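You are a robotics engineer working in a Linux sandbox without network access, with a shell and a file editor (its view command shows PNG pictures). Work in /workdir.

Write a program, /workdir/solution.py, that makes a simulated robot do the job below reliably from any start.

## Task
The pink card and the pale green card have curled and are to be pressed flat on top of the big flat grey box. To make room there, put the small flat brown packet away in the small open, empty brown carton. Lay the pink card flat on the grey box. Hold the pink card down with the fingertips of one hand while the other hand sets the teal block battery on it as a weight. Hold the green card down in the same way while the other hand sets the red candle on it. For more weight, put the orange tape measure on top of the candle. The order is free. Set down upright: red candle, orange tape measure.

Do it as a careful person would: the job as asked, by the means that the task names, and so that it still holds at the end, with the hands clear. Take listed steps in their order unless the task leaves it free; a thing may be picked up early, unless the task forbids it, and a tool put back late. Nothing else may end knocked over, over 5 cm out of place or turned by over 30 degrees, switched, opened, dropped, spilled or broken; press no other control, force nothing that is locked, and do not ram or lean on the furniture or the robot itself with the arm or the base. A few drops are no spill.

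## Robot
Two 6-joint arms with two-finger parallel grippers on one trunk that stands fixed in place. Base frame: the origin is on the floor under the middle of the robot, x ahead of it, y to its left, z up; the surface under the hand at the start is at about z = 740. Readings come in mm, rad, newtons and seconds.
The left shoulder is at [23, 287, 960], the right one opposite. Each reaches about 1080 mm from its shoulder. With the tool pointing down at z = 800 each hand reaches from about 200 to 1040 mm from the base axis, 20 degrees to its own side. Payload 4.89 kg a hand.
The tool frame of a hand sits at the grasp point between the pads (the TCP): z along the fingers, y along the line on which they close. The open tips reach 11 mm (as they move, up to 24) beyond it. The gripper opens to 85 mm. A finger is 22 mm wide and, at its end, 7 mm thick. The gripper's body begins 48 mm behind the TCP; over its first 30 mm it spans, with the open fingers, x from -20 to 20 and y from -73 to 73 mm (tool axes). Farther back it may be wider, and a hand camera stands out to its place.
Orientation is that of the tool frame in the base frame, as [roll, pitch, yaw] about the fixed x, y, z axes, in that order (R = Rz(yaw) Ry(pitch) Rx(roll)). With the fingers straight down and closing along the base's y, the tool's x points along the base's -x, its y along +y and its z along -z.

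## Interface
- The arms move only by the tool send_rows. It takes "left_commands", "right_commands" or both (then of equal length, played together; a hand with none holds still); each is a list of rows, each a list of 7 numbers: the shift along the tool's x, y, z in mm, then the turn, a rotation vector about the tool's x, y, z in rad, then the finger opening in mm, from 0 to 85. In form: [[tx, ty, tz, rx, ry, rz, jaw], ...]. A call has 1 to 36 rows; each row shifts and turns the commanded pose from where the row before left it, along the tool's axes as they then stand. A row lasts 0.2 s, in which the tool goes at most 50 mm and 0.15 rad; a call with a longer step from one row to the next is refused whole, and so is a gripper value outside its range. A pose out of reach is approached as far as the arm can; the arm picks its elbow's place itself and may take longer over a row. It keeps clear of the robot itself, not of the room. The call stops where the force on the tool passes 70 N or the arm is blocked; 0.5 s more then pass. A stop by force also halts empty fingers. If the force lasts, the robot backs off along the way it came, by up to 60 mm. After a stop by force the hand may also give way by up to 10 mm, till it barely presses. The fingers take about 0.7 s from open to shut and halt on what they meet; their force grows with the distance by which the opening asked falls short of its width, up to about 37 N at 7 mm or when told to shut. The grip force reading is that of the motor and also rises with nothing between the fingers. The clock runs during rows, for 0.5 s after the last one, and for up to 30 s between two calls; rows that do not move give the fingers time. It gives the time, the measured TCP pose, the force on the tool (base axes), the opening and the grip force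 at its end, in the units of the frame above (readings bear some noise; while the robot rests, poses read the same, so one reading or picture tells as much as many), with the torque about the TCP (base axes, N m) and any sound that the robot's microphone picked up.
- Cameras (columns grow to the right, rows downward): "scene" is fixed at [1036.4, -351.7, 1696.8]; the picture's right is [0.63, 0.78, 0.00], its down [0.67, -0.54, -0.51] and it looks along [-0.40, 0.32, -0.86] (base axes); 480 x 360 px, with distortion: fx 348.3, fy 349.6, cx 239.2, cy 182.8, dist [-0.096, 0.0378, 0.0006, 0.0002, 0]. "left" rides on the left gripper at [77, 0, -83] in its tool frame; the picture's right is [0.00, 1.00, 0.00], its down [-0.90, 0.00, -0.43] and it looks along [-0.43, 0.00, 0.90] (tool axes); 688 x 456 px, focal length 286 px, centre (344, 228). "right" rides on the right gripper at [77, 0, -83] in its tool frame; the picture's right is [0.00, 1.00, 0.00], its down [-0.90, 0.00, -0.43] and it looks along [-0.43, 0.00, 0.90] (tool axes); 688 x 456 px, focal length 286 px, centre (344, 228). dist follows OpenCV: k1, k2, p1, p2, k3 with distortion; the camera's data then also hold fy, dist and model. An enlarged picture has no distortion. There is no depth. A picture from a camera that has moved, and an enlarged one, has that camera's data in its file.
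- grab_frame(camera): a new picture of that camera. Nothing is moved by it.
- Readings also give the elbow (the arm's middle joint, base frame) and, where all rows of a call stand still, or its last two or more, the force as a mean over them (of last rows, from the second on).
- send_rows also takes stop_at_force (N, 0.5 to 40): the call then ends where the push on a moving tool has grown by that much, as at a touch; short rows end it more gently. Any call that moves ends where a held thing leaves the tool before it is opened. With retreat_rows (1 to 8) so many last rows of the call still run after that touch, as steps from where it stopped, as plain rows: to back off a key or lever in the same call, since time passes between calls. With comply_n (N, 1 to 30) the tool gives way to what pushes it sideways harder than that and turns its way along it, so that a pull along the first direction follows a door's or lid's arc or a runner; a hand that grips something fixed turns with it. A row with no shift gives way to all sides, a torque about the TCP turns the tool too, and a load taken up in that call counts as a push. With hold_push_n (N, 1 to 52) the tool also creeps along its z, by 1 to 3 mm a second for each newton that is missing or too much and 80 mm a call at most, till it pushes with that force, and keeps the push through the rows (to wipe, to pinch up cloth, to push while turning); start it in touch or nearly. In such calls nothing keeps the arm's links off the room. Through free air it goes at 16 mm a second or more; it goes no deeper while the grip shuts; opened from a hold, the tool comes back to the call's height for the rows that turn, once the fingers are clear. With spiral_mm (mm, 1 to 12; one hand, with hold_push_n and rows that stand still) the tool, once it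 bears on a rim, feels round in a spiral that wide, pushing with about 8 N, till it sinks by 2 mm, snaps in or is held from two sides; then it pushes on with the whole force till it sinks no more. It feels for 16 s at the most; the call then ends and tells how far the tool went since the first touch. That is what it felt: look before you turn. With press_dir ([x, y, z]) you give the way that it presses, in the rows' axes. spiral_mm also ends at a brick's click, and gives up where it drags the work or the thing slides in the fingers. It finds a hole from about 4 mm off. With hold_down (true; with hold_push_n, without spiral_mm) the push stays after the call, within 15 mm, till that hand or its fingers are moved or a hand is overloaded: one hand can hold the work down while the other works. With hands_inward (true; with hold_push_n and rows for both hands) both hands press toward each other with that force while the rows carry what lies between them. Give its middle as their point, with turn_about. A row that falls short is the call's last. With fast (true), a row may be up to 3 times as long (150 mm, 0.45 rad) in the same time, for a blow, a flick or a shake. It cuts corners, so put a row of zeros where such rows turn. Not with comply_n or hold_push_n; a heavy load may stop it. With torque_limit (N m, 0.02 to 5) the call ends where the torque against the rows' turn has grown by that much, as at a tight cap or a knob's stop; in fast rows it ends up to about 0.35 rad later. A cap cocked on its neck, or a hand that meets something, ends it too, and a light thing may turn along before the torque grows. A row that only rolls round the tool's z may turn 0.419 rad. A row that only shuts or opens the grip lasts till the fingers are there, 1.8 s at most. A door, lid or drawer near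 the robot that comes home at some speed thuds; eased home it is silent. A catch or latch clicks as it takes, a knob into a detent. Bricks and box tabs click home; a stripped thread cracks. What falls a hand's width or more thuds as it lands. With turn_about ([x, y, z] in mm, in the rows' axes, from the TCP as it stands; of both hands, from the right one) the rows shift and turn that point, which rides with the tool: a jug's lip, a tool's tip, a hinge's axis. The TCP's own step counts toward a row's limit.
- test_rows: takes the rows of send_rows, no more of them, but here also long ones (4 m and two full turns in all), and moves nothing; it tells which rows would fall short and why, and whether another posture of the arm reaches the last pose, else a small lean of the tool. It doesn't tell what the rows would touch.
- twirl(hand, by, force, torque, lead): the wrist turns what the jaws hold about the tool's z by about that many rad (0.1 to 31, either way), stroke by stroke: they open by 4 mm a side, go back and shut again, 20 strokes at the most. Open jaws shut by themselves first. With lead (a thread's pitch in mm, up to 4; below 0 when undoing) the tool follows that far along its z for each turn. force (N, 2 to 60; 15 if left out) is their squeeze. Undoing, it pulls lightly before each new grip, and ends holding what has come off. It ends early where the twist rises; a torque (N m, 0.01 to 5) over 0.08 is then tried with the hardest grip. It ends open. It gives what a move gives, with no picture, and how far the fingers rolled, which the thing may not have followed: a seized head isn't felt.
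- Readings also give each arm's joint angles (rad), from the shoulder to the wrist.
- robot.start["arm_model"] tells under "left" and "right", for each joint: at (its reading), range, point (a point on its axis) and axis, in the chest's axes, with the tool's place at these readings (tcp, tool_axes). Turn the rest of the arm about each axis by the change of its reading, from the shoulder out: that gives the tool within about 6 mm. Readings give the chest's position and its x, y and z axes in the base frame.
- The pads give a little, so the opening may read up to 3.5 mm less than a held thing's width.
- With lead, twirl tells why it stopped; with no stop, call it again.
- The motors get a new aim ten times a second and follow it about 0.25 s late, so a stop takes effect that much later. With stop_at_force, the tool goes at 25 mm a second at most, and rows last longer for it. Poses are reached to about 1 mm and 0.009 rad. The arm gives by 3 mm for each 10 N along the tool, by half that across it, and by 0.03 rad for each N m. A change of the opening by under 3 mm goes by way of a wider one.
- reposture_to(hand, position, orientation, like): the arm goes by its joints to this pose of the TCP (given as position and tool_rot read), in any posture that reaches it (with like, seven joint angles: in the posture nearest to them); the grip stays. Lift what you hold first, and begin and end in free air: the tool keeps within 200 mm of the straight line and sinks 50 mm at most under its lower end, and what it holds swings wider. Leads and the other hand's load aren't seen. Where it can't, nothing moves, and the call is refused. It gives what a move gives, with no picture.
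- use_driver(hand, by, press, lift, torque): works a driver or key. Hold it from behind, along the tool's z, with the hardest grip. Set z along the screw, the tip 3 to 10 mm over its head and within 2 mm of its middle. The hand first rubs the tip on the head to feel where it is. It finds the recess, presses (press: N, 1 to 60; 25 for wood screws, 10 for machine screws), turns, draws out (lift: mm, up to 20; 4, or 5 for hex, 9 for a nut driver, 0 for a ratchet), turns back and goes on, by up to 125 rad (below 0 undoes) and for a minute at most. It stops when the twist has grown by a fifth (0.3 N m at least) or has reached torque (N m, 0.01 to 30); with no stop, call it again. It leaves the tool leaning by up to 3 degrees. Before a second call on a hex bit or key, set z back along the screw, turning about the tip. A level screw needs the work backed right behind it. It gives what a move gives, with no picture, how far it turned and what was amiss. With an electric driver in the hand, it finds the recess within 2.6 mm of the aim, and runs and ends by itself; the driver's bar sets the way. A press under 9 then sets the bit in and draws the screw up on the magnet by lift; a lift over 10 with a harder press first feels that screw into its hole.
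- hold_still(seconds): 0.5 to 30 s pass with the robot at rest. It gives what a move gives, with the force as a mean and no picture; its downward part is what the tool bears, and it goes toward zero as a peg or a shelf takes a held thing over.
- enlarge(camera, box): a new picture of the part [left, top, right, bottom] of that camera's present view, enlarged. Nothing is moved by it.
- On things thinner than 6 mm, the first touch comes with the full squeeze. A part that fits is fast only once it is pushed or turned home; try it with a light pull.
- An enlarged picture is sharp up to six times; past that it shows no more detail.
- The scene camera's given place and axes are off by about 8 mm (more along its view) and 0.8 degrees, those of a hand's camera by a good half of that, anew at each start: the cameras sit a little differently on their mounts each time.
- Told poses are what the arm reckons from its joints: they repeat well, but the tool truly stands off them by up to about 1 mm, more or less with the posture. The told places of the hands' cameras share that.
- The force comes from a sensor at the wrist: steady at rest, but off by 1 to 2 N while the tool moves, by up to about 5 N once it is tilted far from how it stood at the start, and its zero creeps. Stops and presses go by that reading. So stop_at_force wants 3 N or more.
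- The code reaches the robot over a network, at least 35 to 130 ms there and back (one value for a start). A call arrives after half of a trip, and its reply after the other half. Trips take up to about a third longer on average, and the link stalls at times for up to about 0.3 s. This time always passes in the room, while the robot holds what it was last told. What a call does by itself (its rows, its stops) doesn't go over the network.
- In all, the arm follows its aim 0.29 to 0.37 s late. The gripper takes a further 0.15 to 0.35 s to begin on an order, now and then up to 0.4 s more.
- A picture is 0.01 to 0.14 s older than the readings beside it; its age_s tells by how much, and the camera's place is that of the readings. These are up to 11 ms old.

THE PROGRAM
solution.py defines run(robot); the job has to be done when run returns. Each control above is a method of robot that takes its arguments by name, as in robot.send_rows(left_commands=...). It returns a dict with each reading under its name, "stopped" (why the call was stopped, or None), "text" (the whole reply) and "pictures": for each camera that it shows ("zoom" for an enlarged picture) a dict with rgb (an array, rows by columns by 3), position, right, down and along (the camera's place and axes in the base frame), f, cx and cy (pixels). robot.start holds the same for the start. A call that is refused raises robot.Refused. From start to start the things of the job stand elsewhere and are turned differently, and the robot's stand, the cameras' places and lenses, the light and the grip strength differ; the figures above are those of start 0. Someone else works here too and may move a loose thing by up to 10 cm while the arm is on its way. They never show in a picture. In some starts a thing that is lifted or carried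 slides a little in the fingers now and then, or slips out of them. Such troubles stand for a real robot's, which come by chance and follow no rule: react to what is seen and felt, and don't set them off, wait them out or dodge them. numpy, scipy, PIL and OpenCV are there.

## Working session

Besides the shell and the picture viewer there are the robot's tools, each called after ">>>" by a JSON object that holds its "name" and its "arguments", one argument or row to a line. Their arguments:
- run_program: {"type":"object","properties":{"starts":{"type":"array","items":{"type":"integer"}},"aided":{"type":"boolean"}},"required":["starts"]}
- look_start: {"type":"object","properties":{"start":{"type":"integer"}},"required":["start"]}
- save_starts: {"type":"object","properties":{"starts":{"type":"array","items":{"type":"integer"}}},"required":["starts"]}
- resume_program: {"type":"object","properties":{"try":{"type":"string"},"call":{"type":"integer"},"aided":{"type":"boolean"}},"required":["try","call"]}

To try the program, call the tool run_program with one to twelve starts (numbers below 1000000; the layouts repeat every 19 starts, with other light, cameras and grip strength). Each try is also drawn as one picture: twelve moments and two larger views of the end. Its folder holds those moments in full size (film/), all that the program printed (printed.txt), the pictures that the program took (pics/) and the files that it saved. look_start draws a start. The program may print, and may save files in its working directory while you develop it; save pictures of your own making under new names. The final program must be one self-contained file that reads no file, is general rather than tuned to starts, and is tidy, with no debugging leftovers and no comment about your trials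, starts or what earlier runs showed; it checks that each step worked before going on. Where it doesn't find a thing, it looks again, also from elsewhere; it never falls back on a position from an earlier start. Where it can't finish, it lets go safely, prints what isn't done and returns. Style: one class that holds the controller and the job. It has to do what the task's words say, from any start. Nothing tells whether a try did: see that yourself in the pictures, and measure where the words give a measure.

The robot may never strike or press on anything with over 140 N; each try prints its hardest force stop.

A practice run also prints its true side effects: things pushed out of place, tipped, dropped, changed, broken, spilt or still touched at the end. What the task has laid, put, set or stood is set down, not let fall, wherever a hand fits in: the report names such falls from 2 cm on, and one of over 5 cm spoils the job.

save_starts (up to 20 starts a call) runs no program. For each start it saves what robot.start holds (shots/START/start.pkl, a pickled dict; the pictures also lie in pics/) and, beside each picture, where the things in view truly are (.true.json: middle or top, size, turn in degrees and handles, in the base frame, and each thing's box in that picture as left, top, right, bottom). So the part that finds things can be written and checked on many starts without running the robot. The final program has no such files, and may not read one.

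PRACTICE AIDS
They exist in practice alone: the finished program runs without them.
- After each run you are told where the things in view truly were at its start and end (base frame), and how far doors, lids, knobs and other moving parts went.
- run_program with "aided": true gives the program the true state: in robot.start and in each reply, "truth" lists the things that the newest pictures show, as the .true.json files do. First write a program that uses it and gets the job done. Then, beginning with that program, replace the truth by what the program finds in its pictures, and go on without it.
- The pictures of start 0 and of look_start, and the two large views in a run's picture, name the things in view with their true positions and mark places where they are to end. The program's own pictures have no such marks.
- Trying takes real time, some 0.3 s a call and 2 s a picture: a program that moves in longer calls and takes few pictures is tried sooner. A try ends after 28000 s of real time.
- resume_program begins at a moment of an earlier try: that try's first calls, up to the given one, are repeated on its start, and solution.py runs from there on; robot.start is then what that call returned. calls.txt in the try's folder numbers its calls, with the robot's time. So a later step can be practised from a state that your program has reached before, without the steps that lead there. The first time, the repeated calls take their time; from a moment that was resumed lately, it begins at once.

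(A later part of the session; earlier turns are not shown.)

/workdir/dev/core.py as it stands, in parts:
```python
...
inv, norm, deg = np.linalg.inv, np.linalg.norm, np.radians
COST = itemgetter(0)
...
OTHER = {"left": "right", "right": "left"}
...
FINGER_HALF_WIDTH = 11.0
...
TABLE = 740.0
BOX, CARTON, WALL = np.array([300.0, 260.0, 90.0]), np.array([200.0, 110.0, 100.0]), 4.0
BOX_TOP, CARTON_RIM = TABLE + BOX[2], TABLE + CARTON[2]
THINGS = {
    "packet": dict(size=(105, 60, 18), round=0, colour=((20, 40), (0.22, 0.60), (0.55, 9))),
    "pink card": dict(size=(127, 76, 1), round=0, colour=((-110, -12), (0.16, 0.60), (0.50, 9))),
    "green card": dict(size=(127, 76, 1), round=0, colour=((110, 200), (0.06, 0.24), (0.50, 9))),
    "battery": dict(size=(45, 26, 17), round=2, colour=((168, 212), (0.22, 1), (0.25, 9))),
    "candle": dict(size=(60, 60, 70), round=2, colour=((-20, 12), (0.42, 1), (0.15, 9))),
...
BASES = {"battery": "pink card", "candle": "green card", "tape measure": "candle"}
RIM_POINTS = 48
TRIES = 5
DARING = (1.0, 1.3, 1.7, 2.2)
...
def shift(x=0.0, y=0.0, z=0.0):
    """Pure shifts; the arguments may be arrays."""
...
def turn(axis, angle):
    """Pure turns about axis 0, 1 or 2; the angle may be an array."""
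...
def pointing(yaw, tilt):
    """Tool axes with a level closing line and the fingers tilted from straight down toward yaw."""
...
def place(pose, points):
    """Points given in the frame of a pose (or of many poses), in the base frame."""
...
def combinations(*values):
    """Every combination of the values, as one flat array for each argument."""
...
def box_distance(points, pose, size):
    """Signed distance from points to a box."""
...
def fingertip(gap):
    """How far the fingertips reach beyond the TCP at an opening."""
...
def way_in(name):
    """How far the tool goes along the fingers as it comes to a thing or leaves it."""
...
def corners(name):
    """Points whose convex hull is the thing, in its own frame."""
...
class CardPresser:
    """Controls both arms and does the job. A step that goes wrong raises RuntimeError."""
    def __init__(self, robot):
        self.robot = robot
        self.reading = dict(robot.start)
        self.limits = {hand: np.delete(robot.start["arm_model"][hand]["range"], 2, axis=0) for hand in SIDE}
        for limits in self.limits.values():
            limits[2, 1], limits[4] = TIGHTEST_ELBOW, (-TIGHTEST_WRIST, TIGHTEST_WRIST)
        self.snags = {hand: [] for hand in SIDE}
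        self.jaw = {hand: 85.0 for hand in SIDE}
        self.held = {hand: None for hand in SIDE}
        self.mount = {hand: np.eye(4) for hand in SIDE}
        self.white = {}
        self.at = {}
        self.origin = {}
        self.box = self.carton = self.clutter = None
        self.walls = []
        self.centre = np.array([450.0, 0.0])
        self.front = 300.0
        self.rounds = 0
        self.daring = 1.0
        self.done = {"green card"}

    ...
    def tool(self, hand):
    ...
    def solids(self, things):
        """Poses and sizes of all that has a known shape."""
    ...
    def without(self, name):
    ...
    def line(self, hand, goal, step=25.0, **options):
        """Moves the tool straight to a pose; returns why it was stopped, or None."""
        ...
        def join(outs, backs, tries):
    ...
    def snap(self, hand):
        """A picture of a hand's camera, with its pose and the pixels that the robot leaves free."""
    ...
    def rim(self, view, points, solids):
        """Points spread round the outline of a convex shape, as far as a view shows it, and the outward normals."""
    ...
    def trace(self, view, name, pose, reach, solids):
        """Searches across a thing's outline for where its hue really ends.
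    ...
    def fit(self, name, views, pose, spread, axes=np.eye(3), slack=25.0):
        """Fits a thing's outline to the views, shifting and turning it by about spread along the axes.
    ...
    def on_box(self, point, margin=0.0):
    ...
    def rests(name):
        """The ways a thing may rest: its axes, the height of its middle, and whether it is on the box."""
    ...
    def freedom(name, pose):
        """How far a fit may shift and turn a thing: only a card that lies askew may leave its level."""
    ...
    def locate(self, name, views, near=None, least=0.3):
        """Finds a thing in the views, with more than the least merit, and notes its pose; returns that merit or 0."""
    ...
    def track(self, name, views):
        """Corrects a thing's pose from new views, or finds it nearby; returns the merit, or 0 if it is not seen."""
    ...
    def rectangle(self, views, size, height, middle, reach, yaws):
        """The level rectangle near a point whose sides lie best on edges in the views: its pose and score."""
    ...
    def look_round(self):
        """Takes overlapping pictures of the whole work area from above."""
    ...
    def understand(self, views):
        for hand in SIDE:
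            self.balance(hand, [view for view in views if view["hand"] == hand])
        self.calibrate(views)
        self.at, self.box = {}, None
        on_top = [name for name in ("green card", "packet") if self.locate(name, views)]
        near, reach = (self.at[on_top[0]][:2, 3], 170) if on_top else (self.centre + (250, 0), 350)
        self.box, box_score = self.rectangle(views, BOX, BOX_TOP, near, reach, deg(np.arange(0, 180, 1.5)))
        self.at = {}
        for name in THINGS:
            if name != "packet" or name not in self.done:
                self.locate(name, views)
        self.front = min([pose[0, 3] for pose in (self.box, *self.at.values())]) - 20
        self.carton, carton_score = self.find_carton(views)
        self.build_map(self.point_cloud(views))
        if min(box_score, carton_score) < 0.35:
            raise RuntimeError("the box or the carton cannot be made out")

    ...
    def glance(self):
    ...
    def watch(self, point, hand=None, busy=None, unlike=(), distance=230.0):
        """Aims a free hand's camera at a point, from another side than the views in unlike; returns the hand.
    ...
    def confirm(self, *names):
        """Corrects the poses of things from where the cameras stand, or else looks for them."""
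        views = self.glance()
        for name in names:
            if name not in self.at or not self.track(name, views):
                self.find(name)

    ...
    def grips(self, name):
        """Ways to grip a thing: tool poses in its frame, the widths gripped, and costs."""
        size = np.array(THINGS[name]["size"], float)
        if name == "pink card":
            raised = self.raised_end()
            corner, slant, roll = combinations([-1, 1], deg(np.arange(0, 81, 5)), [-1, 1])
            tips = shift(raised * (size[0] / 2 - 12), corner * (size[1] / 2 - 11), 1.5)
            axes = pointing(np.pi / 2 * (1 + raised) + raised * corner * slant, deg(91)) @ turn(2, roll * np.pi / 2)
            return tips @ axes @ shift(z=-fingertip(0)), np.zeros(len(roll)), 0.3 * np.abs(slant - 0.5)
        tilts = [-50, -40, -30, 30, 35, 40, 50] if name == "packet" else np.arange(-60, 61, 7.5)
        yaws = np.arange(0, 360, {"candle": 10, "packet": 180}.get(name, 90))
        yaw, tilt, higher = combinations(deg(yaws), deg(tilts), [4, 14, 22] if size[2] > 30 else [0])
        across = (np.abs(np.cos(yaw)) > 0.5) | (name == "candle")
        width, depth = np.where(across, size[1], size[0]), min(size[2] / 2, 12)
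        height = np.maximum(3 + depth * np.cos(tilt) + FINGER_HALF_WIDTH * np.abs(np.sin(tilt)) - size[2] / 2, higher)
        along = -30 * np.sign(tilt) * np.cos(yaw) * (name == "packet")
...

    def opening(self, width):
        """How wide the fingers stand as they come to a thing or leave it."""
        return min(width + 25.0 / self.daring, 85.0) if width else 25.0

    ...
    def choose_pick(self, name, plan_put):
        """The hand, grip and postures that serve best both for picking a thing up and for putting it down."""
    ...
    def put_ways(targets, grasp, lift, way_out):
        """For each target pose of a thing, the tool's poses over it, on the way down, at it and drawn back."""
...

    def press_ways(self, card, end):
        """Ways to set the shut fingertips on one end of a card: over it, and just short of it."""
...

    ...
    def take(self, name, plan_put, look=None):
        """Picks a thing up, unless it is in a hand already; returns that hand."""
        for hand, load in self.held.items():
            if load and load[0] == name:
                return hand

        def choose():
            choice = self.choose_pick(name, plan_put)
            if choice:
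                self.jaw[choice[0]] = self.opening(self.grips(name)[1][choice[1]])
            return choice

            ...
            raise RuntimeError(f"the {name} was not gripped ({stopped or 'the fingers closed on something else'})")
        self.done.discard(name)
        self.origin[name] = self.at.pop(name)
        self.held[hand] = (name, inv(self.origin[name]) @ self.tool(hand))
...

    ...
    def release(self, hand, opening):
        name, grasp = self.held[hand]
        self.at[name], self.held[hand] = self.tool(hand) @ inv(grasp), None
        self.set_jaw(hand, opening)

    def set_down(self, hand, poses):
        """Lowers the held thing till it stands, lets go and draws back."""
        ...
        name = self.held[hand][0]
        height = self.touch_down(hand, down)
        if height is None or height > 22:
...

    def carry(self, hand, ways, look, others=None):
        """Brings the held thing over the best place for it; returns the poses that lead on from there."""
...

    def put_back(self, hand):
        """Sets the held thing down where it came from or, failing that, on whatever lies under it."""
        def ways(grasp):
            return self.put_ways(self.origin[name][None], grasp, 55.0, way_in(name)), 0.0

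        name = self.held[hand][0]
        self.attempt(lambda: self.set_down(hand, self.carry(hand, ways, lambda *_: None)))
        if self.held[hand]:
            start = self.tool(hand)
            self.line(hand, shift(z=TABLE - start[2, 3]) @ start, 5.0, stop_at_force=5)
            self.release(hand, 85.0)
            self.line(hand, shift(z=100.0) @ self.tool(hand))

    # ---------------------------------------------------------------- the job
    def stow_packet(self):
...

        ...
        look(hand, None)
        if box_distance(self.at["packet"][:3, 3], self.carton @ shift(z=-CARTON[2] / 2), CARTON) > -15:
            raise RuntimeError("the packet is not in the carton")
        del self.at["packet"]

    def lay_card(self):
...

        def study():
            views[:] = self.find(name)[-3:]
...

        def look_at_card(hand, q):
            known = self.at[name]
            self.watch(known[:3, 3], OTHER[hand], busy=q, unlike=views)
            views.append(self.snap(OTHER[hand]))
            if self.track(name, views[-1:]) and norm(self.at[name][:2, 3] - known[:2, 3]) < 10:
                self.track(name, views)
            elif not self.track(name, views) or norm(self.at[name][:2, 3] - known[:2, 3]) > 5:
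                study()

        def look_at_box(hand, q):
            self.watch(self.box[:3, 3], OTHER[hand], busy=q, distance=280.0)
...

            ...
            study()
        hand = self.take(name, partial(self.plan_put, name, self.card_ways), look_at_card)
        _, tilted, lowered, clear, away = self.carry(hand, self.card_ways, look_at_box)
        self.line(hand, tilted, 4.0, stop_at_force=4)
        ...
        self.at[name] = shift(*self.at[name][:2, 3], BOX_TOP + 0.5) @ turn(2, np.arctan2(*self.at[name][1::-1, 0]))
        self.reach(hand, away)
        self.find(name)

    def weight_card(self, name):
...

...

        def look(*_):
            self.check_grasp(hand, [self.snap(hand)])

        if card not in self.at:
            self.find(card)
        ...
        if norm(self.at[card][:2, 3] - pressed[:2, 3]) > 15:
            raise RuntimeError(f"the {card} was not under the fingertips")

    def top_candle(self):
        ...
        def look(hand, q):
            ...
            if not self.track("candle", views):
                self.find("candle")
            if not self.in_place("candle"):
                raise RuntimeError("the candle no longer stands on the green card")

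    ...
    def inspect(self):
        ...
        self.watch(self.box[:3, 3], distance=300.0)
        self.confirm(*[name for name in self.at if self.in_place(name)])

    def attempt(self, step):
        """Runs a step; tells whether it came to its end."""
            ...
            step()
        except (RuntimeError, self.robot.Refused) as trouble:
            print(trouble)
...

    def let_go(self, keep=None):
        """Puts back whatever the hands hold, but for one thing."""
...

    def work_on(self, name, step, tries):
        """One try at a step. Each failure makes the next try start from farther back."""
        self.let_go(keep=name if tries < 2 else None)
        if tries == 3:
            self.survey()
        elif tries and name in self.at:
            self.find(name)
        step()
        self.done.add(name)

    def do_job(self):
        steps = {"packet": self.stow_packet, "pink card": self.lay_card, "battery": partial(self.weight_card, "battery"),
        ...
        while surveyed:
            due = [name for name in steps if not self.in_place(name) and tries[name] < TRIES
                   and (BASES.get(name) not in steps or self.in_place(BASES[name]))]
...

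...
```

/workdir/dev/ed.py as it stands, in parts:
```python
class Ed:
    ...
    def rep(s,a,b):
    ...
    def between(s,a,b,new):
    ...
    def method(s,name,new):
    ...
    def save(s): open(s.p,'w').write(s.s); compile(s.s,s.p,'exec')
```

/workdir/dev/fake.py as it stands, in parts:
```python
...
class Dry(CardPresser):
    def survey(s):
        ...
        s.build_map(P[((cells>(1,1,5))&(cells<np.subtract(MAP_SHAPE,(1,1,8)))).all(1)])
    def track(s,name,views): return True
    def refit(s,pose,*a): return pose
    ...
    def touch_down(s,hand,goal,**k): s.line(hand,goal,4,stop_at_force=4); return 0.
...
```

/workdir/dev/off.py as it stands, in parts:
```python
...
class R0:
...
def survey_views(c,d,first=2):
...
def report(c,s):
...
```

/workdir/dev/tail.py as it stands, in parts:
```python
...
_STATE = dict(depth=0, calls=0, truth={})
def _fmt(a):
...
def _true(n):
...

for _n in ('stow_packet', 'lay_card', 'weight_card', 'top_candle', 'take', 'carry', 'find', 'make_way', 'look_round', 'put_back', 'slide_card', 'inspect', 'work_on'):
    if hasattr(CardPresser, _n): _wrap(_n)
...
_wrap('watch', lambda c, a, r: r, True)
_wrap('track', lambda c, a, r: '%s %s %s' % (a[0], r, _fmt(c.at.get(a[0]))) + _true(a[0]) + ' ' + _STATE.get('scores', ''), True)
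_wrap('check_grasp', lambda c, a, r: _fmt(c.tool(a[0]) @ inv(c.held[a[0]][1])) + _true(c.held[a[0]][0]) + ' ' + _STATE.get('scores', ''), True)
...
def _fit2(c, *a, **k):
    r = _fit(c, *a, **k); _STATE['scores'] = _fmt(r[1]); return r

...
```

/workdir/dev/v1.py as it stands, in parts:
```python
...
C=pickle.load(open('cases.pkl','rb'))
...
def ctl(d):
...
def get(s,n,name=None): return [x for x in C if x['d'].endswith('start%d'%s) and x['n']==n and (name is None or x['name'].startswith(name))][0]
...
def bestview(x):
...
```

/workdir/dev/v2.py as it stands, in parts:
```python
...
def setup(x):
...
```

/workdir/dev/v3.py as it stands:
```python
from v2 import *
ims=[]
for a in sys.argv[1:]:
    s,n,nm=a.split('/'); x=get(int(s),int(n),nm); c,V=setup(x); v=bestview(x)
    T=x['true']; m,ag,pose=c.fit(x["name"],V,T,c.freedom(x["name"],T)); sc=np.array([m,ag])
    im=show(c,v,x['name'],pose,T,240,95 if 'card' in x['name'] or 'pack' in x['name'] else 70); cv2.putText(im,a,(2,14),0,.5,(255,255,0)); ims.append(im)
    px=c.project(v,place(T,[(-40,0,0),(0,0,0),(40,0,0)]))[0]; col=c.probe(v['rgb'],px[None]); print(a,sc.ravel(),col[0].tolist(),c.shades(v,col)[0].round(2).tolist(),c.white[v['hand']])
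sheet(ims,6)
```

View /workdir/dev/a.png

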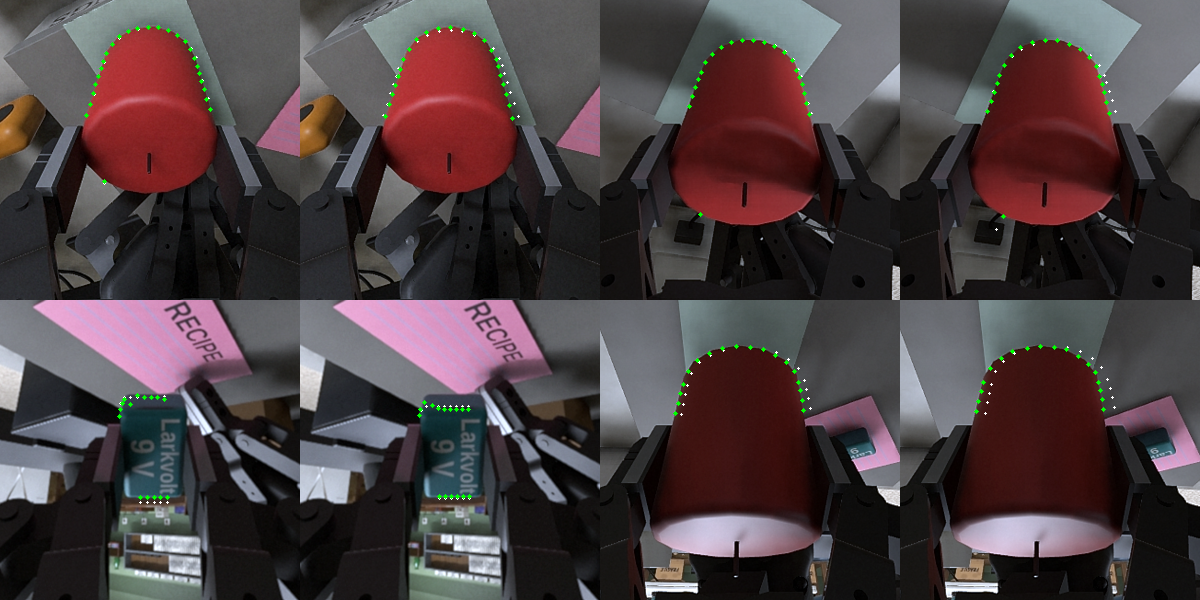

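```bash
cd /workdir/dev; cat > e6.py <<'EOF'
from ed import Ed
e=Ed()
e.method('check_grasp','''
    def check_grasp(self, hand, views):
        """Corrects where the held thing sits between the fingers, if it has plainly slid or swung."""
        (name, grasp), tool, best = self.held[hand], self.tool(hand), -0.1
        for spread, margin in (((1, 2, 1, 0, 0, 0), 0.1), ((10, 2, 25, 0, 0, 0), 0.07), ((10, 2, 25, 0, 0.3, 0), 0.12)):
            merit, _, pose = self.fit(name, views, tool @ inv(grasp), spread, tool[:3, :3], 15.0)
            if merit > best + margin:
                best, self.held[hand] = merit, (name, inv(pose) @ tool)
            best = max(best, 0)
''')
e.save()
EOF
python3 e6.py; python3 v4.py | awk -F'[ e>]+' '{ if ($3>4) print }' | tr '\n' '|'
cat > v6.py <<'EOF'
from v2 import *
# track from a displaced belief
rng=np.random.default_rng(1); R=collections.defaultdict(list); t=0; D=float(sys.argv[3])
for x in C[int(sys.argv[1])::int(sys.argv[2])]:
    if x['kind']!='track' or x['true'][2,3]<735: continue
    c,V=setup(x); T=x['true']; a=rng.uniform(0,7); name=x['name']
    vis=sum(len(c.rim(v,place(T,corners(name)),c.solids(c.at))[0]) for v in V)/48
    c.at[name]=shift(D*np.cos(a),D*np.sin(a))@T@turn(2,rng.normal(0,.02+D/300))
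    t-=time.time(); m=c.track(name,V); t+=time.time(); p=c.at[name]
    R[name].append((norm(p[:3,3]-T[:3,3]),m,vis,int(x['d'].split('start')[-1]),x['n'],np.degrees(np.arccos(p[2,2].clip(-1,1))),x['tilt']))
print('time',t)
for n,r in R.items():
    r=np.array(r); ok=r[:,1]>0; print(n,len(r),ok.sum(),'err',np.percentile(r[ok,0],[50,90,100]))
    print('   ',' | '.join('%d/%d e%.0f m%.2f v%.1f t%.0f/%.0f'%(b[3],b[4],*b[:3],*b[5:]) for b in r if (b[1]>0 and (b[0]>(9 if n=='pink card' else 5.5) or abs(b[5]-b[6])>12)) or (b[1]==0 and b[2]>.45)))
EOF
(python3 v6.py 0 1 3 > o1.txt &  python3 v6.py 0 2 80 > o2.txt; wait); echo; cat o1.txt o2.txt
```

```text
2/68/p e5>5 m0.12>0.13 a0.80>0.81 sw0|2/74/p e5>5 m0.12>0.12 a0.81>0.80 sw0|3/70/p e9>9 m-0.05>-0.05 a0.53>0.53 sw0|4/73/p e6>6 m-0.10>-0.10 a0.34>0.34 sw0|25/65/p e7>5 m0.09>0.15 a0.76>0.87 sw0|26/65/p e6>6 m-0.06>-0.06 a0.52>0.52 sw0|27/66/p e7>7 m-0.10>-0.10 a0.23>0.23 sw0|29/64/p e6>6 m0.00>0.00 a0.00>0.00 sw0|30/124/p e6>6 m-0.10>-0.10 a0.31>0.31 sw0|31/75/p e9>9 m-0.10>-0.10 a0.39>0.39 sw0|33/66/p e28>28 m-0.10>-0.10 a0.34>0.34 sw0|34/66/p e9>8 m-0.05>0.05 a0.50>0.66 sw0|36/287/c e46>46 m-0.10>-0.10 a0.20>0.20 sw0|37/68/p e11>10 m-0.10>0.07 a0.35>0.74 sw0|
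time 33.28373098373413
packet 48 48 err [1.19 3.16 9.66]
    30/36 e10 m0.28 v2.0 t0/0
pink card 218 217 err [ 2.39  7.25 13.63]
    1/51 e9 m0.39 v1.0 t7/7 | 3/91 e3 m0.00 v1.0 t0/0 | 23/58 e14 m0.35 v1.0 t9/7 | 23/62 e12 m0.37 v0.9 t6/7 | 23/64 e10 m0.36 v1.0 t8/7 | 33/167 e10 m0.38 v1.0 t1/1 | 33/195 e9 m0.40 v1.0 t1/1 | 36/69 e13 m0.40 v1.0 t7/7
green card 130 127 err [1.24 1.93 3.62]
    33/272 e3 m0.00 v0.5 t0/0 | 36/281 e3 m0.00 v0.5 t0/0
battery 71 67 err [1.16 2.6  4.99]
    4/108 e3 m0.00 v1.6 t0/0
candle 155 144 err [ 1.05  2.03 17.22]
    11/113 e17 m0.36 v1.4 t0/0 | 35/203 e3 m0.00 v1.5 t0/0 | 35/211 e3 m0.00 v1.5 t0/0 | 35/215 e3 m0.00 v1.6 t0/0 | 35/223 e3 m0.00 v1.6 t0/0 | 35/248 e3 m0.00 v1.5 t0/0
tape measure 136 131 err [1.11 2.28 5.17]
    4/139 e5 m0.27 v1.2 t90/0 | 4/142 e5 m0.27 v1.2 t90/0 | 23/144 e3 m0.00 v1.1 t0/0 | 23/147 e3 m0.00 v1.1 t0/0 | 30/300 e3 m0.00 v1.0 t0/0 | 33/247 e0 m0.54 v1.8 t0/89 | 33/252 e1 m0.59 v1.8 t0/89 | 33/267 e0 m0.54 v2.0 t0/90 | 33/280 e4 m0.19 v1.0 t0/90
time 44.632341384887695
packet 24 23 err [1.05 2.84 9.68]
    30/36 e10 m0.28 v2.0 t0/0 | 36/39 e80 m0.00 v0.6 t0/0
pink card 111 110 err [ 2.15  6.82 23.17]
    3/91 e80 m0.00 v1.0 t0/0 | 23/58 e14 m0.32 v1.0 t9/7 | 23/62 e13 m0.33 v0.9 t6/7 | 36/79 e23 m0.20 v0.9 t32/7
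candle 68 63 err [1.34 2.16 6.11]
    35/203 e80 m0.00 v1.5 t0/0 | 36/224 e6 m0.17 v0.6 t0/0
green card 65 56 err [1.33 1.84 2.66]
    5/129 e80 m0.00 v0.8 t0/0 | 33/272 e80 m0.00 v0.5 t0/0 | 36/281 e80 m0.00 v0.5 t0/0 | 37/180 e80 m0.00 v1.1 t0/0
tape measure 68 65 err [1.12 3.32 5.17]
    4/142 e5 m0.27 v1.2 t90/0 | 23/147 e80 m0.00 v1.1 t0/0 | 30/300 e80 m0.00 v1.0 t0/0 | 31/190 e5 m0.25 v1.0 t90/0 | 33/267 e5 m0.26 v2.0 t0/90 | 37/228 e80 m0.00 v2.0 t0/0
battery 33 28 err [2.59 3.64 4.99]
    23/110 e80 m0.00 v1.6 t0/0 | 29/98 e80 m0.00 v2.0 t0/0 | 30/162 e80 m0.00 v1.0 t0/0 | 36/213 e3 m0.52 v1.9 t90/0
```

```bash
cd /workdir/dev; python3 v3.py 3/91/p 4/108/b 35/203/c 4/139/t 23/144/t 30/300/t 33/280/t 37/228/t 23/110/b 29/98/b 30/162/b 37/180/g | cut -c1-30
```

```text
3/91/p [0.11 0.7 ] [[178, 131,
4/108/b [0.09 0.65] [[57, 108,
35/203/c [-0.05  0.39] [[70, 4
4/139/t [0.17 0.73] [[111, 105
23/144/t [0.1  0.68] [[0, 0, 0
30/300/t [0.09 0.67] [[114, 85
33/280/t [0.19 0.78] [[195, 12
37/228/t [0.64 0.91] [[155, 54
23/110/b [0.18 0.7 ] [[169, 11
29/98/b [0.49 0.83] [[180, 220
30/162/b [0.11 0.69] [[106, 61
37/180/g [0.41 0.94] [[49, 52,
```

View /workdir/dev/a.png

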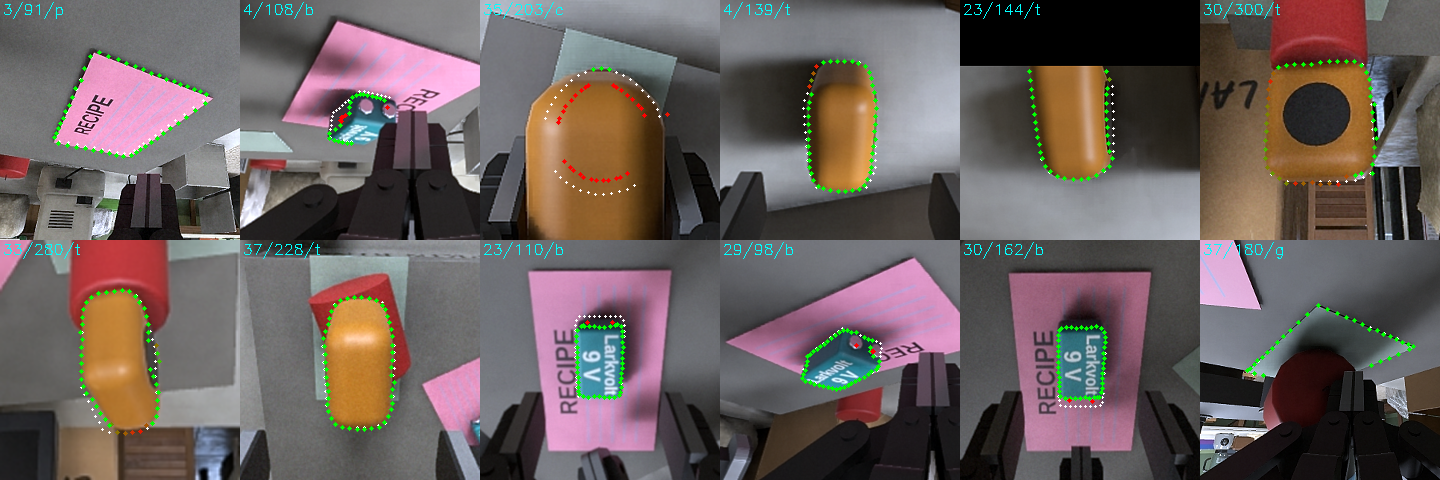

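```bash
cd /workdir/dev; cat > t13.py <<'EOF'
from v2 import *
R=collections.defaultdict(list)
for x in C[::2]:
    if x['kind']!='track' or x['tilt']>0 or x['true'][2,3]<735: continue
    c,V=setup(x); name=x['name']; T=x['true']
    for v in V:
        m,a,pose=c.fit(name,[v],T,(3,3,0,0,0,.05),slack=8.)
        if m<.1 or len(c.rim(v,place(pose,corners(name)),c.solids(c.without(name)))[0])<44: continue
        r=c.trace(v,name,pose,6.,c.solids(c.without(name))); r=r[r[:,7]>.5]
        n=r[:,3:6]@pose[:3,:3]; l=norm(n,axis=1); R[name].append(np.c_[np.abs(n/l[:,None]),r[:,6]/l,(r[:,8]-1.5)/1.2])
for name,r in R.items():
    r=np.vstack(r); A=np.c_[r[:,:3],np.ones(len(r)),r[:,4]]
    if 'card' in name: A=A[:,3:]
    if name=='candle': A=np.c_[norm(r[:,:2],axis=1),r[:,2],np.ones(len(r)),r[:,4]]
    s=least_squares(lambda p:A@p-r[:,3],np.zeros(A.shape[1]),loss='soft_l1',f_scale=.5)
    print(name,len(r),'coef',s.x,'resid',np.percentile(np.abs(s.fun),[50,80,95]),'raw',np.percentile(np.abs(r[:,3]),[50,80,95]))
EOF
python3 t13.py
```

```text
packet 1135 coef [-1.87 -1.78 -1.3   1.83  0.  ] resid [0.24 0.6  1.35] raw [0.37 0.73 1.3 ]
pink card 2465 coef [0.78 0.22] resid [0.47 0.89 1.48] raw [0.98 1.51 2.45]
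green card 1287 coef [0.11 0.15] resid [0.24 0.37 0.81] raw [0.38 0.54 0.93]
tape measure 3269 coef [-0.4  -1.04 -0.22  0.19  0.38] resid [0.36 0.72 1.21] raw [0.45 1.11 1.54]
candle 1589 coef [-2.15 -1.33  1.74  0.24] resid [0.28 0.6  1.07] raw [0.43 0.77 1.22]
battery 1620 coef [-1.8  -1.94 -1.45  2.17 -0.71] resid [0.38 0.69 1.33] raw [0.51 1.12 2.01]
```

```bash
cd /workdir/dev; cat > e7.py <<'EOF'
from ed import Ed
e=Ed()
e.rep('size=(60, 36, 68), round=11','size=(60, 35, 68), round=11')
e.rep('1.5 + 1.2 * scale]','2.0 + 1.2 * scale]')
e.rep('''                best = max(best, (merit * (1 if axes[2, 2] == 1 else 0.9), pose), key=COST)''','''                likely = 1.0 if axes[2, 2] == 1 else 0.95 if name in self.origin or "card" in name else 0.6
                best = max(best, (likely * merit, pose), key=COST)''')
e.method('track','''
    def track(self, name, views):
        """Corrects a thing's pose from new views, or finds it nearby; returns the merit, or 0 if it is not seen."""
        known = self.at[name]
        merit, pose = self.fit(name, views, known, self.freedom(name, known))
        if merit > 0.1:
            self.at[name] = pose
        return self.locate(name, views, known, max(1.1 * merit + 0.03, 0.17)) or merit * (merit > 0.1)
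''')
e.rep('''        Returns its merit (up to 0.4 for each view), how much of the outline in sight lies on an edge, and the pose.''','''        Returns the merit, up to 0.4 for each view in which all of the outline lies on an edge, and the pose.''')
e.between('''        merit, agreeing = 0.0, []''','''    def on_box(''','''        merit = 0.0
        for view in views:
            offsets, plain, doubt = self.trace(view, name, pose, 6.0, solids)[:, 6:].T
            merit += max((plain / (1 + (offsets / doubt) ** 4) - 0.6).sum() / RIM_POINTS, -0.1)
        return merit, pose

''')
e.rep('merit, _, pose = self.fit(name, chosen','merit, pose = self.fit(name, chosen')
e.rep('merit, _, pose = self.fit(name, views, tool','merit, pose = self.fit(name, views, tool')
e.save()
EOF
python3 e7.py; sed -i 's/m,ag,pose=/m,pose=/; s/sc=np.array(\[m,ag\])/sc=np.array([m])/' v3.py
cat > t14.py <<'EOF'
from v2 import *
# upright against on-its-side, for the tape on the table, from one and from two close views
for d in RUNS:
    X=[x for x in C if x['d']==d and x['name']=='tape measure' and x['kind']=='track' and 735<x['true'][2,3]<800]; out=[]; prev=None
    for x in X:
        c,V=setup(x); T=x['true']; V=[bestview(x)]
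        if prev is not None and norm(prev[0]-T)<2 and norm(prev[1]['pose'][:3,3]-V[0]['pose'][:3,3])<20: continue
        def ms(V): return [max(c.fit(x['name'],V,shift(*T[:2,3],h)@turn(2,y)@ax,(30,30,0,0,0,.8))[0] for y in np.arange(4)*np.pi/4) for ax,h,b in c.rests(x['name']) if not b]
        out.append('%d t%.0f %s'%(x['n'],x['tilt'],np.array(ms(V)))+(' 2v%s'%np.array(ms(V+[prev[1]])) if prev is not None and norm(prev[0]-T)<2 else '')); prev=(T,V[0])
    print(d[-2:],' | '.join(out[:5]))
EOF
python3 t14.py
```

```text
t1 137 t0 [ 0.33  0.26 -0.1 ]
11 
13 137 t0 [ 0.39  0.2  -0.1 ]
t2 143 t0 [ 0.32  0.36 -0.1 ]
t3 143 t0 [ 0.38  0.35 -0.  ] | 146 t0 [0.35 0.34 0.05] 2v[ 0.71  0.63 -0.1 ]
t4 139 t0 [ 0.33  0.33 -0.09] | 145 t0 [ 0.37  0.33 -0.09] 2v[ 0.7   0.65 -0.19]
t5 135 t0 [0.31 0.1  0.19] | 142 t0 [ 0.38  0.22 -0.06] 2v[0.7  0.26 0.17] | 145 t0 [0.27 0.17 0.18] 2v[ 0.65  0.14 -0.03] | 152 t0 [0.39 0.22 0.04] | 155 t0 [0.32 0.08 0.17] 2v[0.7  0.26 0.22]
t8 
23 141 t0 [ 0.4   0.29 -0.1 ] | 144 t0 [ 0.18  0.25 -0.04] | 150 t0 [ 0.38  0.33 -0.1 ] 2v[ 0.54  0.27 -0.17]
25 134 t0 [ 0.38  0.36 -0.1 ] | 142 t0 [0.03 0.02 0.03] | 145 t0 [0.26 0.26 0.02] 2v[ 0.29  0.29 -0.08] | 147 t0 [0. 0. 0.] 2v[0.26 0.26 0.02] | 182 t0 [ 0.34  0.34 -0.1 ] 2v[ 0.34  0.34 -0.1 ]
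26 151 t0 [ 0.34  0.34 -0.1 ]
27 
29 127 t0 [0.39 0.18 0.03]
30 270 t0 [0.34 0.2  0.03] | 276 t0 [0.37 0.13 0.07] 2v[0.73 0.2  0.01]
31 144 t0 [ 0.28  0.29 -0.1 ] | 150 t0 [ 0.4   0.26 -0.06] 2v[ 0.6   0.45 -0.19] | 156 t0 [ 0.29  0.3  -0.1 ] 2v[ 0.59  0.48 -0.2 ] | 164 t0 [ 0.38  0.19 -0.1 ] 2v[ 0.65  0.5  -0.16] | 167 t0 [ 0.29  0.3  -0.1 ] 2v[ 0.63  0.5  -0.16]
33 131 t0 [ 0.38  0.35 -0.1 ] | 134 t0 [ 0.38  0.33 -0.1 ] 2v[ 0.76  0.66 -0.2 ] | 143 t0 [ 0.39  0.22 -0.  ] | 146 t0 [ 0.36  0.33 -0.07] 2v[ 0.75  0.49 -0.1 ]
34 135 t0 [0.39 0.17 0.02]
35 194 t0 [ 0.4  0.3 -0.1] | 237 t0 [ 0.4   0.27 -0.02] | 240 t0 [ 0.39  0.28 -0.1 ] 2v[ 0.79  0.51 -0.2 ] | 295 t0 [ 0.4   0.28 -0.1 ]
36 185 t0 [0.36 0.08 0.12] | 187 t0 [ 0.4  0.4 -0.1] 2v[ 0.75  0.41 -0.  ] | 190 t0 [0.36 0.14 0.11] 2v[ 0.76  0.4  -0.06]
37 183 t0 [ 0.4   0.38 -0.1 ] | 210 t0 [ 0.4   0.29 -0.05] | 213 t0 [ 0.4  0.4 -0.1] 2v[ 0.79  0.7  -0.2 ]
```

```bash
cd /workdir/dev; cat > e8.py <<'EOF'
from ed import Ed
e=Ed()
e.rep('TRIES = 5','TRIES = 6')
e.rep('self.done = {"green card"}','self.done = set()')
e.method('track','''
    def track(self, name, views, trust=0.08):
        """Corrects a thing's pose from new views, or finds it nearby; returns the merit, or 0 if it is not seen."""
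        known = self.at[name]
        merit, pose = self.fit(name, views, known, self.freedom(name, known))
        if merit > 0.1:
            self.at[name] = pose
        return self.locate(name, views, known, max(merit + trust, 0.17)) or merit * (merit > 0.1)
''')
e.between('''        self.at, self.box = {}, None
''','''        self.front = min(''','''        known, self.at, self.box = self.at, {}, None
        on_top = [name for name in ("green card", "packet") if self.locate(name, views)]
        near, reach = (self.at[on_top[0]][:2, 3], 170) if on_top else (self.centre + (250, 0), 350)
        self.box, box_score = self.rectangle(views, BOX, BOX_TOP, near, reach, deg(np.arange(0, 180, 1.5)))
        self.at = {name: known[name] for name in self.done if name in known}
        for name in THINGS:
            if name not in self.done:
                self.locate(name, views)
''')
e.method('find','''
    def find(self, name, enough=0.45):
        """Looks from several sides where a thing was last seen, then from farther off, then everywhere.

        Returns the views that it was found in.
        """
        views, merit = [], 0.0
        for distance in (230.0, 210.0, 310.0, 400.0) if name in self.at else ():
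            if merit < enough:
                hand = self.watch(self.at[name][:3, 3], unlike=views, distance=distance)
                views += [self.snap(hand)] if hand else self.glance()
                merit = self.track(name, views, trust=0.01)
        if not merit and not any(self.held.values()):
            self.at.pop(name, None)
            views = self.look_round()
            merit = self.locate(name, views)
        if not merit:
            raise RuntimeError(f"the {name} cannot be found")
        return views
''')
e.between('''        tilts = [-50, -40''','''    def opening(''','''        up = np.abs(self.at[name][2, :3]).argmax()
        level = np.eye(4)[:, [(up + 1) % 3, (up + 2) % 3, up, 3]] @ turn(0, np.pi * (self.at[name][2, up] < 0))
        size, round_about = np.abs(size @ level[:3, :3]).round(), name == "candle" and up == 2
        tilts = [-50, -40, -30, 30, 35, 40, 50] if name == "packet" else np.arange(-60, 61, 7.5)
        yaws = np.arange(0, 360, {"candle": 10, "packet": 180}.get(name, 90))
        yaw, tilt, higher = combinations(deg(yaws), deg(tilts), [4, 14, 22] if THINGS[name]["size"][2] > 30 else [0])
        width, depth = np.where(np.abs(np.cos(yaw)) > 0.5, size[1], size[0]), min(size[2] / 2, 12)
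        lowest = 3 + depth * np.cos(tilt) + FINGER_HALF_WIDTH * np.abs(np.sin(tilt)) - size[2] / 2
        along = -30 * np.sign(tilt) * np.cos(yaw) * (name == "packet")
        poses = (level @ shift(along, 0, np.maximum(lowest, higher - 6 * (up != 2))) @ pointing(yaw, tilt)
                 @ shift(z=depth - fingertip(np.minimum(width, 85))))
        sound = (round_about | (np.abs(np.sin(2 * yaw)) < 0.01)) & (width < 70) & ((up == 2) | (higher < 10))
        cost = 0.5 * np.abs(tilt) + 0.5 * (width > size[:2].min()) + (higher / 22) ** 2 / 2
        return poses, width, np.where(sound, cost, np.inf)

''')
e.rep('''    def press_ways(''','''    def parking_ways(self, name, lying, grasp):
        """Ways to set a thing aside: on a free part of the box, upright or else turned handily, or back as it lay."""
        x, y, yaw = combinations(np.arange(-105, 106, 35), np.arange(-90, 91, 45), deg(np.arange(0, 360, 30)))
        spots, size = self.box @ shift(x, y) @ turn(2, yaw), np.array(THINGS[name]["size"])
        crowded = np.full(len(spots), name not in BASES)
        for other, pose in self.without(name).items():
            crowded |= box_distance(spots[:, :3, 3], pose, THINGS[other]["size"]) < norm(size[:2]) / 2
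        fallen = spots[~crowded] @ shift(*-lying[:2, 3], np.abs(lying[2, :3]) @ size / 2 - lying[2, 3]) @ lying
        upright = spots[~crowded] @ shift(z=size[2] / 2)
        penalty = np.r_[np.zeros(len(upright)), 3 + 2 * fallen[:, 0, 2], 6]
        return self.put_ways(np.vstack([upright, fallen, [lying]]), grasp, 55.0, way_in(name)), penalty

    def press_ways(''')
e.rep('''            choice = self.choose_pick(name, plan_put)
''','''            choice = self.choose_pick(name, plan_put)
            if not choice and name in BASES and self.daring == DARING[-1]:
                choice = self.choose_pick(name, partial(self.plan_put, name, partial(self.parking_ways, name, self.at[name])))
''')
e.rep('''        """Picks a thing up, unless it is in a hand already; returns that hand."""''','''        """Picks a thing up, unless it is in a hand already; returns that hand.

        A weight that no single grip can bring to its place is picked up to be set aside first.
        """''')
e.rep('''        self.at[name], self.held[hand] = self.tool(hand) @ inv(grasp), None
''','''        self.at[name], self.held[hand] = self.tool(hand) @ inv(grasp), None
        self.done.add(name)
''')
e.rep('height = self.touch_down(hand, down)','height = self.touch_down(hand, down, late=22.0)')
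e.method('put_back','''
    def put_back(self, hand):
        """Sets the held thing aside or, failing that, on whatever lies under it."""
        name = self.held[hand][0]
        ways = partial(self.parking_ways, name, self.origin[name])
        self.attempt(lambda: self.set_down(hand, self.carry(hand, ways, lambda *_: self.check_grasp(hand, self.glance()))))
        if self.held[hand]:
            start = self.tool(hand)
            self.line(hand, shift(z=TABLE - start[2, 3]) @ start, 5.0, stop_at_force=5)
            self.release(hand, 85.0)
            self.line(hand, shift(z=100.0) @ self.tool(hand))
        self.done.discard(name)
''')
e.rep('''        if box_distance(self.at["packet"][:3, 3], self.carton @ shift(z=-CARTON[2] / 2), CARTON) > -15:
''','''        if not self.in_place("packet"):
            self.done.discard("packet")
''')
e.between('''        def study():''','''        def look_at_box''','''        def look_at_card(hand, q):
            known = self.at[name]
            self.watch(known[:3, 3], OTHER[hand], busy=q, unlike=views)
            views.append(self.snap(OTHER[hand]))
            if self.track(name, views[-1:]) and norm(self.at[name][:3, 3] - known[:3, 3]) > 18:
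                views[:] = self.find(name)
            else:
                self.track(name, views)

''')
e.rep('''            study()
        hand = self.take(name, partial(self.plan_put, name, self.card_ways)''','''            views += self.find(name)
        hand = self.take(name, partial(self.plan_put, name, self.card_ways)''')
e.rep('''        self.reach(hand, away)
        self.find(name)''','''        self.reach(hand, away)
        self.find(name, enough=0.25)''')
e.rep('''            self.check_grasp(hand, [self.snap(hand)])

        if card not''','''            self.check_grasp(hand, self.glance())

        if card not''')
e.rep('''            raise RuntimeError(f"the {card} was not under the fingertips")''','''            self.done.discard(name)
            raise RuntimeError(f"the {card} was not under the fingertips")''')
e.rep('''                self.find("candle")''','''                self.find("candle", enough=0.1)''')
e.rep('''            if name not in self.at or not self.track(name, views):
                self.find(name)''','''            if name not in self.at or not self.track(name, views):
                self.find(name, enough=0.25)''')
e.method('in_place','''
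    def stands(self, name):
        """Whether a weight was last seen upright on the thing that it belongs on."""
        base = BASES[name]
        if name not in self.at or base not in self.at:
            return False
        offset, under = place(inv(self.at[base]), [self.at[name][:3, 3]])[0], np.array(THINGS[base]["size"]) / 2
        return (self.at[name][2, 2] > 0.95 and abs(offset[2] - under[2] - THINGS[name]["size"][2] / 2) < 6
                and (np.abs(offset[:2]) < under[:2] - 14).all())

    def in_place(self, name):
        """Whether a thing was brought to its place in the way asked and was last seen there."""
        if name in BASES:
            return name in self.done and self.stands(name) and self.in_place(BASES[name])
        if name not in self.at:
            return name == "packet" and name in self.done
        if name == "packet":
            return box_distance(self.at[name][:3, 3], self.carton @ shift(z=-CARTON[2] / 2), CARTON) < -5
        outline = place(self.at[name], corners(name))
        return np.abs(outline[:, 2] - BOX_TOP).max() < 5 and all(self.on_box(point, -15) for point in outline)

    def due(self, name):
        """Whether a thing has yet to be brought to its place, that place is ready, and nothing stands on the thing."""
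        ready = name not in ("battery", "tape measure") or self.in_place(BASES[name])
        return ready and not self.in_place(name) and not any(BASES[top] == name and self.stands(top) for top in BASES)
''')
e.rep('''        self.confirm(*[name for name in self.at if self.in_place(name)])''','''        self.confirm(*[name for name in self.at if name != "packet" and self.in_place(name)])''')
e.rep('except (RuntimeError, self.robot.Refused) as trouble:','except (RuntimeError, LookupError, ValueError, self.robot.Refused) as trouble:')
e.method('work_on','''
    def work_on(self, name, step, tries):
        """One try at a step. Each failure makes the next try start from farther back."""
        self.let_go(keep=name if tries < 2 else None)
        if tries == 3:
            self.survey()
        if tries and name in self.at:
            self.find(name, enough=0.8)
        if self.due(name):
            step()
''')
e.between('''            due = [name for name in steps if not self.in_place(name)''','''            if due:''','''            due = [name for name in steps if self.due(name) and tries[name] < TRIES]
''')
e.save()
t=Ed('/workdir/dev/tail.py')
t.rep("_STATE['scores'] = _fmt(r[1]); return r","_STATE['scores'] = '[%.2f]' % r[0]; return r")
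t.rep("'%s %s %s' % (a[0], r, _fmt(c.at.get(a[0]))) + _true(a[0]) + ' ' + _STATE.get('scores', '')","'%s %s %s' % (a[0], bool(r), _fmt(c.at.get(a[0]))) + _true(a[0]) + ' [%.2f]' % r")
t.save()
f=Ed('/workdir/dev/fake.py'); f.rep("def track(s,name,views): return True","def track(s,name,views,trust=0): return .36*len(views)"); f.save()
EOF
python3 e8.py; cat > v7.py <<'EOF'
from v2 import *
# the survey of logged runs
for d in RUNS[int(sys.argv[1])::2]:
    s=int(d.split('start')[-1]); old=ctl(d); c=CardPresser(R0(s)); c.centre=old.centre
    V=survey_views(c,d); c.build_map=lambda p:None; c.point_cloud=lambda v:None; c.calibrate=lambda V:[v.update(pose=v['told']@old.mount[v['hand']]) for v in V]
    M=[]; loc=c.locate; c.locate=lambda *a,**k:(M.append(loc(*a,**k)),M[-1])[1]
    t=time.time(); c.understand(V); report(c,s); print('     %.0fs'%(time.time()-t),np.array(M),[n for n,p in c.at.items() if p[2,2]<.9])
EOF
(python3 v7.py 0 > o1.txt & python3 v7.py 1 > o2.txt; wait); cat o1.txt o2.txt | sed 's/, /,/g'
```

```text
1 packe [0,3,0] -0 | pink  [0,2,6] 1 | green [-2,-1,0] -1 | batte [-1,-2,0] 0 | candl [-1,-1,0] 39 | tape  [-1,0,0] -1 | box [-1,-1,0] 0 | carto [-4,-2,0] 0 tilt [0.07 0.06 1.  ]
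     5s [2.01 1.32 1.32 1.18 2.01 2.39 2.38 2.05] []
13 packe [2,-2,0] 0 | pink  [-2,-4,6] -0 | green [-2,-2,0] 1 | batte [0,-3,0] 1 | candl [-1,-2,0] 8 | tape  [-1,-2,0] 2 | box [0,-3,0] 0 | carto [2,0,0] 0 tilt [ 0.07 -0.07  1.  ]
     5s [2.24 1.49 1.49 1.69 2.24 2.   1.91 2.08] []
3 packe [5,0,0] -0 | pink  [0,-1,6] -2 | green [0,2,0] -0 | batte [0,2,0] -1 | candl [0,2,0] 51 | tape  [0,1,0] 2 | box [0,2,0] -0 | carto [2,-2,0] 0 tilt [ 0.05 -0.13  0.99]
     5s [2.17 1.5  1.5  1.66 2.17 2.39 2.15 1.99] []
5 packe [0,-1,0] -0 | pink  [0,-2,4] -0 | green [0,-1,0] 0 | batte [1,-1,0] 0 | candl [0,0,0] -51 | tape  [1,-2,0] 2 | box [0,-2,0] 0 | carto [2,-2,0] 0 tilt [ 0.07 -0.08  0.99]
     5s [2.09 1.53 1.53 1.63 2.09 2.39 2.4  1.17] []
23 packe [2,1,0] 1 | pink  [2,1,5] 1 | green [1,-1,0] 0 | batte [2,-1,0] 0 | candl [2,-1,0] -34 | tape  [2,-1,0] 2 | box [1,1,0] 0 | carto [2,-4,0] 0 tilt [0.06 0.01 1.  ]
     5s [1.83 1.65 1.65 1.18 1.83 2.38 1.56 2.05] []
26 packe [0,1,0] -0 | pink  [1,-2,6] -1 | green [0,1,0] -0 | batte [0,1,0] -1 | candl [0,1,0] -67 | tape  [1,0,0] 6 | box [-1,0,0] -1 | carto [-2,-2,0] 0 tilt [ 0.06 -0.16  0.99]
     5s [2.14 2.22 2.22 1.83 2.14 1.99 2.39 1.95] []
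29 packe [2,2,0] -0 | pink  [0,-1,6] -1 | green [-1,1,0] -0 | batte [0,-1,0] 1 | candl [-1,0,0] -41 | tape  [0,1,0] 2 | box [-1,0,0] 0 | carto [2,-2,0] 0 tilt [ 0.07 -0.09  0.99]
     5s [2.29 1.07 1.07 1.54 2.29 2.39 2.17 2.16] []
31 packe [-1,-1,0] -0 | pink  [-1,0,3] 0 | green [-2,-1,0] -0 | batte [-1,0,0] 0 | candl [-1,-1,0] 40 | tape  [-1,0,0] 1 | box [-2,-1,0] 0 | carto [0,2,0] 0 tilt [ 0.05 -0.02  1.  ]
     4s [2.01 1.41 1.41 1.63 2.01 2.4  1.69 1.95] []
34 packe [0,0,0] 1 | pink  [-1,1,4] 0 | green [-2,0,0] 0 | batte [0,1,0] -0 | candl [-1,1,0] 89 | tape  [0,-1,0] 5 | box [-2,1,0] 1 | carto [0,-2,0] 0 tilt [ 0.04 -0.02  1.  ]
     4s [2.01 1.53 1.53 1.57 2.01 2.39 1.54 2.32] []
36 packe [2,-1,0] -0 | pink  [0,-5,5] -1 | green [-1,-2,0] -0 | batte [-1,-1,0] 0 | candl [-1,-1,0] 85 | tape  [-1,-1,0] -1 | box [-2,-2,0] 0 | carto [0,-4,0] 0 tilt [ 0.06 -0.14  0.99]
     5s [2.24 1.76 1.76 1.37 2.24 2.39 2.25 2.13] []
11 packe [7,0,0] 0 | pink  [1,1,4] 0 | green [0,2,0] 0 | batte [0,0,0] 0 | candl [-1,1,0] 42 | tape  [0,1,0] 1 | box [1,0,0] -0 | carto [-2,-2,0] 0 tilt [ 0.07 -0.01  1.  ]
     5s [2.08 1.79 1.79 1.77 2.08 2.39 1.71 2.24] []
2 packe [2,-1,0] -0 | pink  [1,-2,4] -0 | green [0,-1,0] 0 | batte [0,-1,0] 1 | candl [-1,-2,0] -22 | tape  [1,-1,0] 0 | box [0,-1,0] 0 | carto [2,-4,0] 0 tilt [ 0.06 -0.04  1.  ]
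     5s [2.25 1.36 1.36 1.46 2.25 2.39 2.23 2.02] []
4 packe [0,2,0] 0 | pink  [0,-3,6] -1 | green [-1,1,0] 0 | batte [-1,1,0] 1 | candl [-1,1,0] -34 | tape  [0,0,0] 2 | box [-1,1,0] 0 | carto [2,-2,0] 0 tilt [ 0.07 -0.22  0.97]
     5s [1.67 1.82 1.82 1.43 1.67 2.25 1.45 2.04] []
8 packe [4,0,0] 0 | pink  [1,3,5] 1 | green [2,1,0] 0 | batte [3,1,0] 1 | candl [2,1,0] 63 | tape  [1,0,0] -1 | box [2,-1,0] -0 | carto [2,-2,0] 0 tilt [0.06 0.12 0.99]
     5s [2.13 1.4  1.4  1.59 2.13 2.38 1.   1.91] []
25 packe [0,0,0] -0 | pink  [0,2,4] 1 | green [0,1,0] 1 | batte [0,0,0] -0 | candl [-1,0,0] 42 | tape  [1,2,0] 2 | box [1,1,0] 1 | carto [2,-2,0] 0 tilt [0.08 0.02 1.  ]
     5s [1.56 1.62 1.62 1.84 1.56 2.4  2.17 2.03] []
27 packe [4,4,0] 0 | pink  [1,6,2] 1 | green [2,4,0] 0 | batte [1,4,0] 0 | candl [1,3,0] 63 | tape  [2,2,0] -1 | box [0,4,0] -0 | carto [2,2,0] 0 tilt [0.07 0.09 0.99]
     5s [1.94 1.58 1.58 1.68 1.94 2.39 0.9  1.73] []
30 packe [6,-2,0] -0 | pink  [1,-1,4] -0 | green [0,0,0] -0 | batte [1,-1,0] -0 | candl [0,-1,0] 42 | tape  [0,0,0] 3 | box [1,-2,0] -0 | carto [2,-2,0] 0 tilt [ 0.06 -0.04  1.  ]
     4s [1.81 1.84 1.84 1.57 1.81 2.39 1.69 2.25] []
33 packe [1,1,0] -0 | pink  [1,-2,5] -0 | green [-1,0,0] 0 | batte [0,-2,0] 0 | candl [-1,-1,0] 29 | tape  [0,-1,0] -5 | box [0,0,0] 0 | carto [-4,-2,0] 0 tilt [ 0.07 -0.14  0.99]
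     5s [2.07 2.27 2.27 1.66 2.07 2.39 1.1  2.27] []
35 packe [0,0,0] 0 | pink  [1,2,2] 2 | green [-1,0,0] 0 | batte [0,0,0] 0 | candl [-1,0,0] 24 | tape  [-1,1,0] -1 | box [-1,0,0] 0 | carto [2,0,0] 0 tilt [0.07 0.04 1.  ]
     4s [2.16 2.25 2.25 1.53 2.16 2.39 1.67 2.33] []
37 packe [0,-1,0] 0 | pink  [-1,0,5] 0 | green [-1,-1,0] -0 | batte [-1,-1,0] 1 | candl [-1,-1,0] 37 | tape  [-1,-1,0] -1 | box [-2,-2,0] 1 | carto [-4,-4,0] 0 tilt [ 0.06 -0.    1.  ]
     5s [2.01 1.5  1.5  1.65 2.01 2.39 2.05 2.26] []
```

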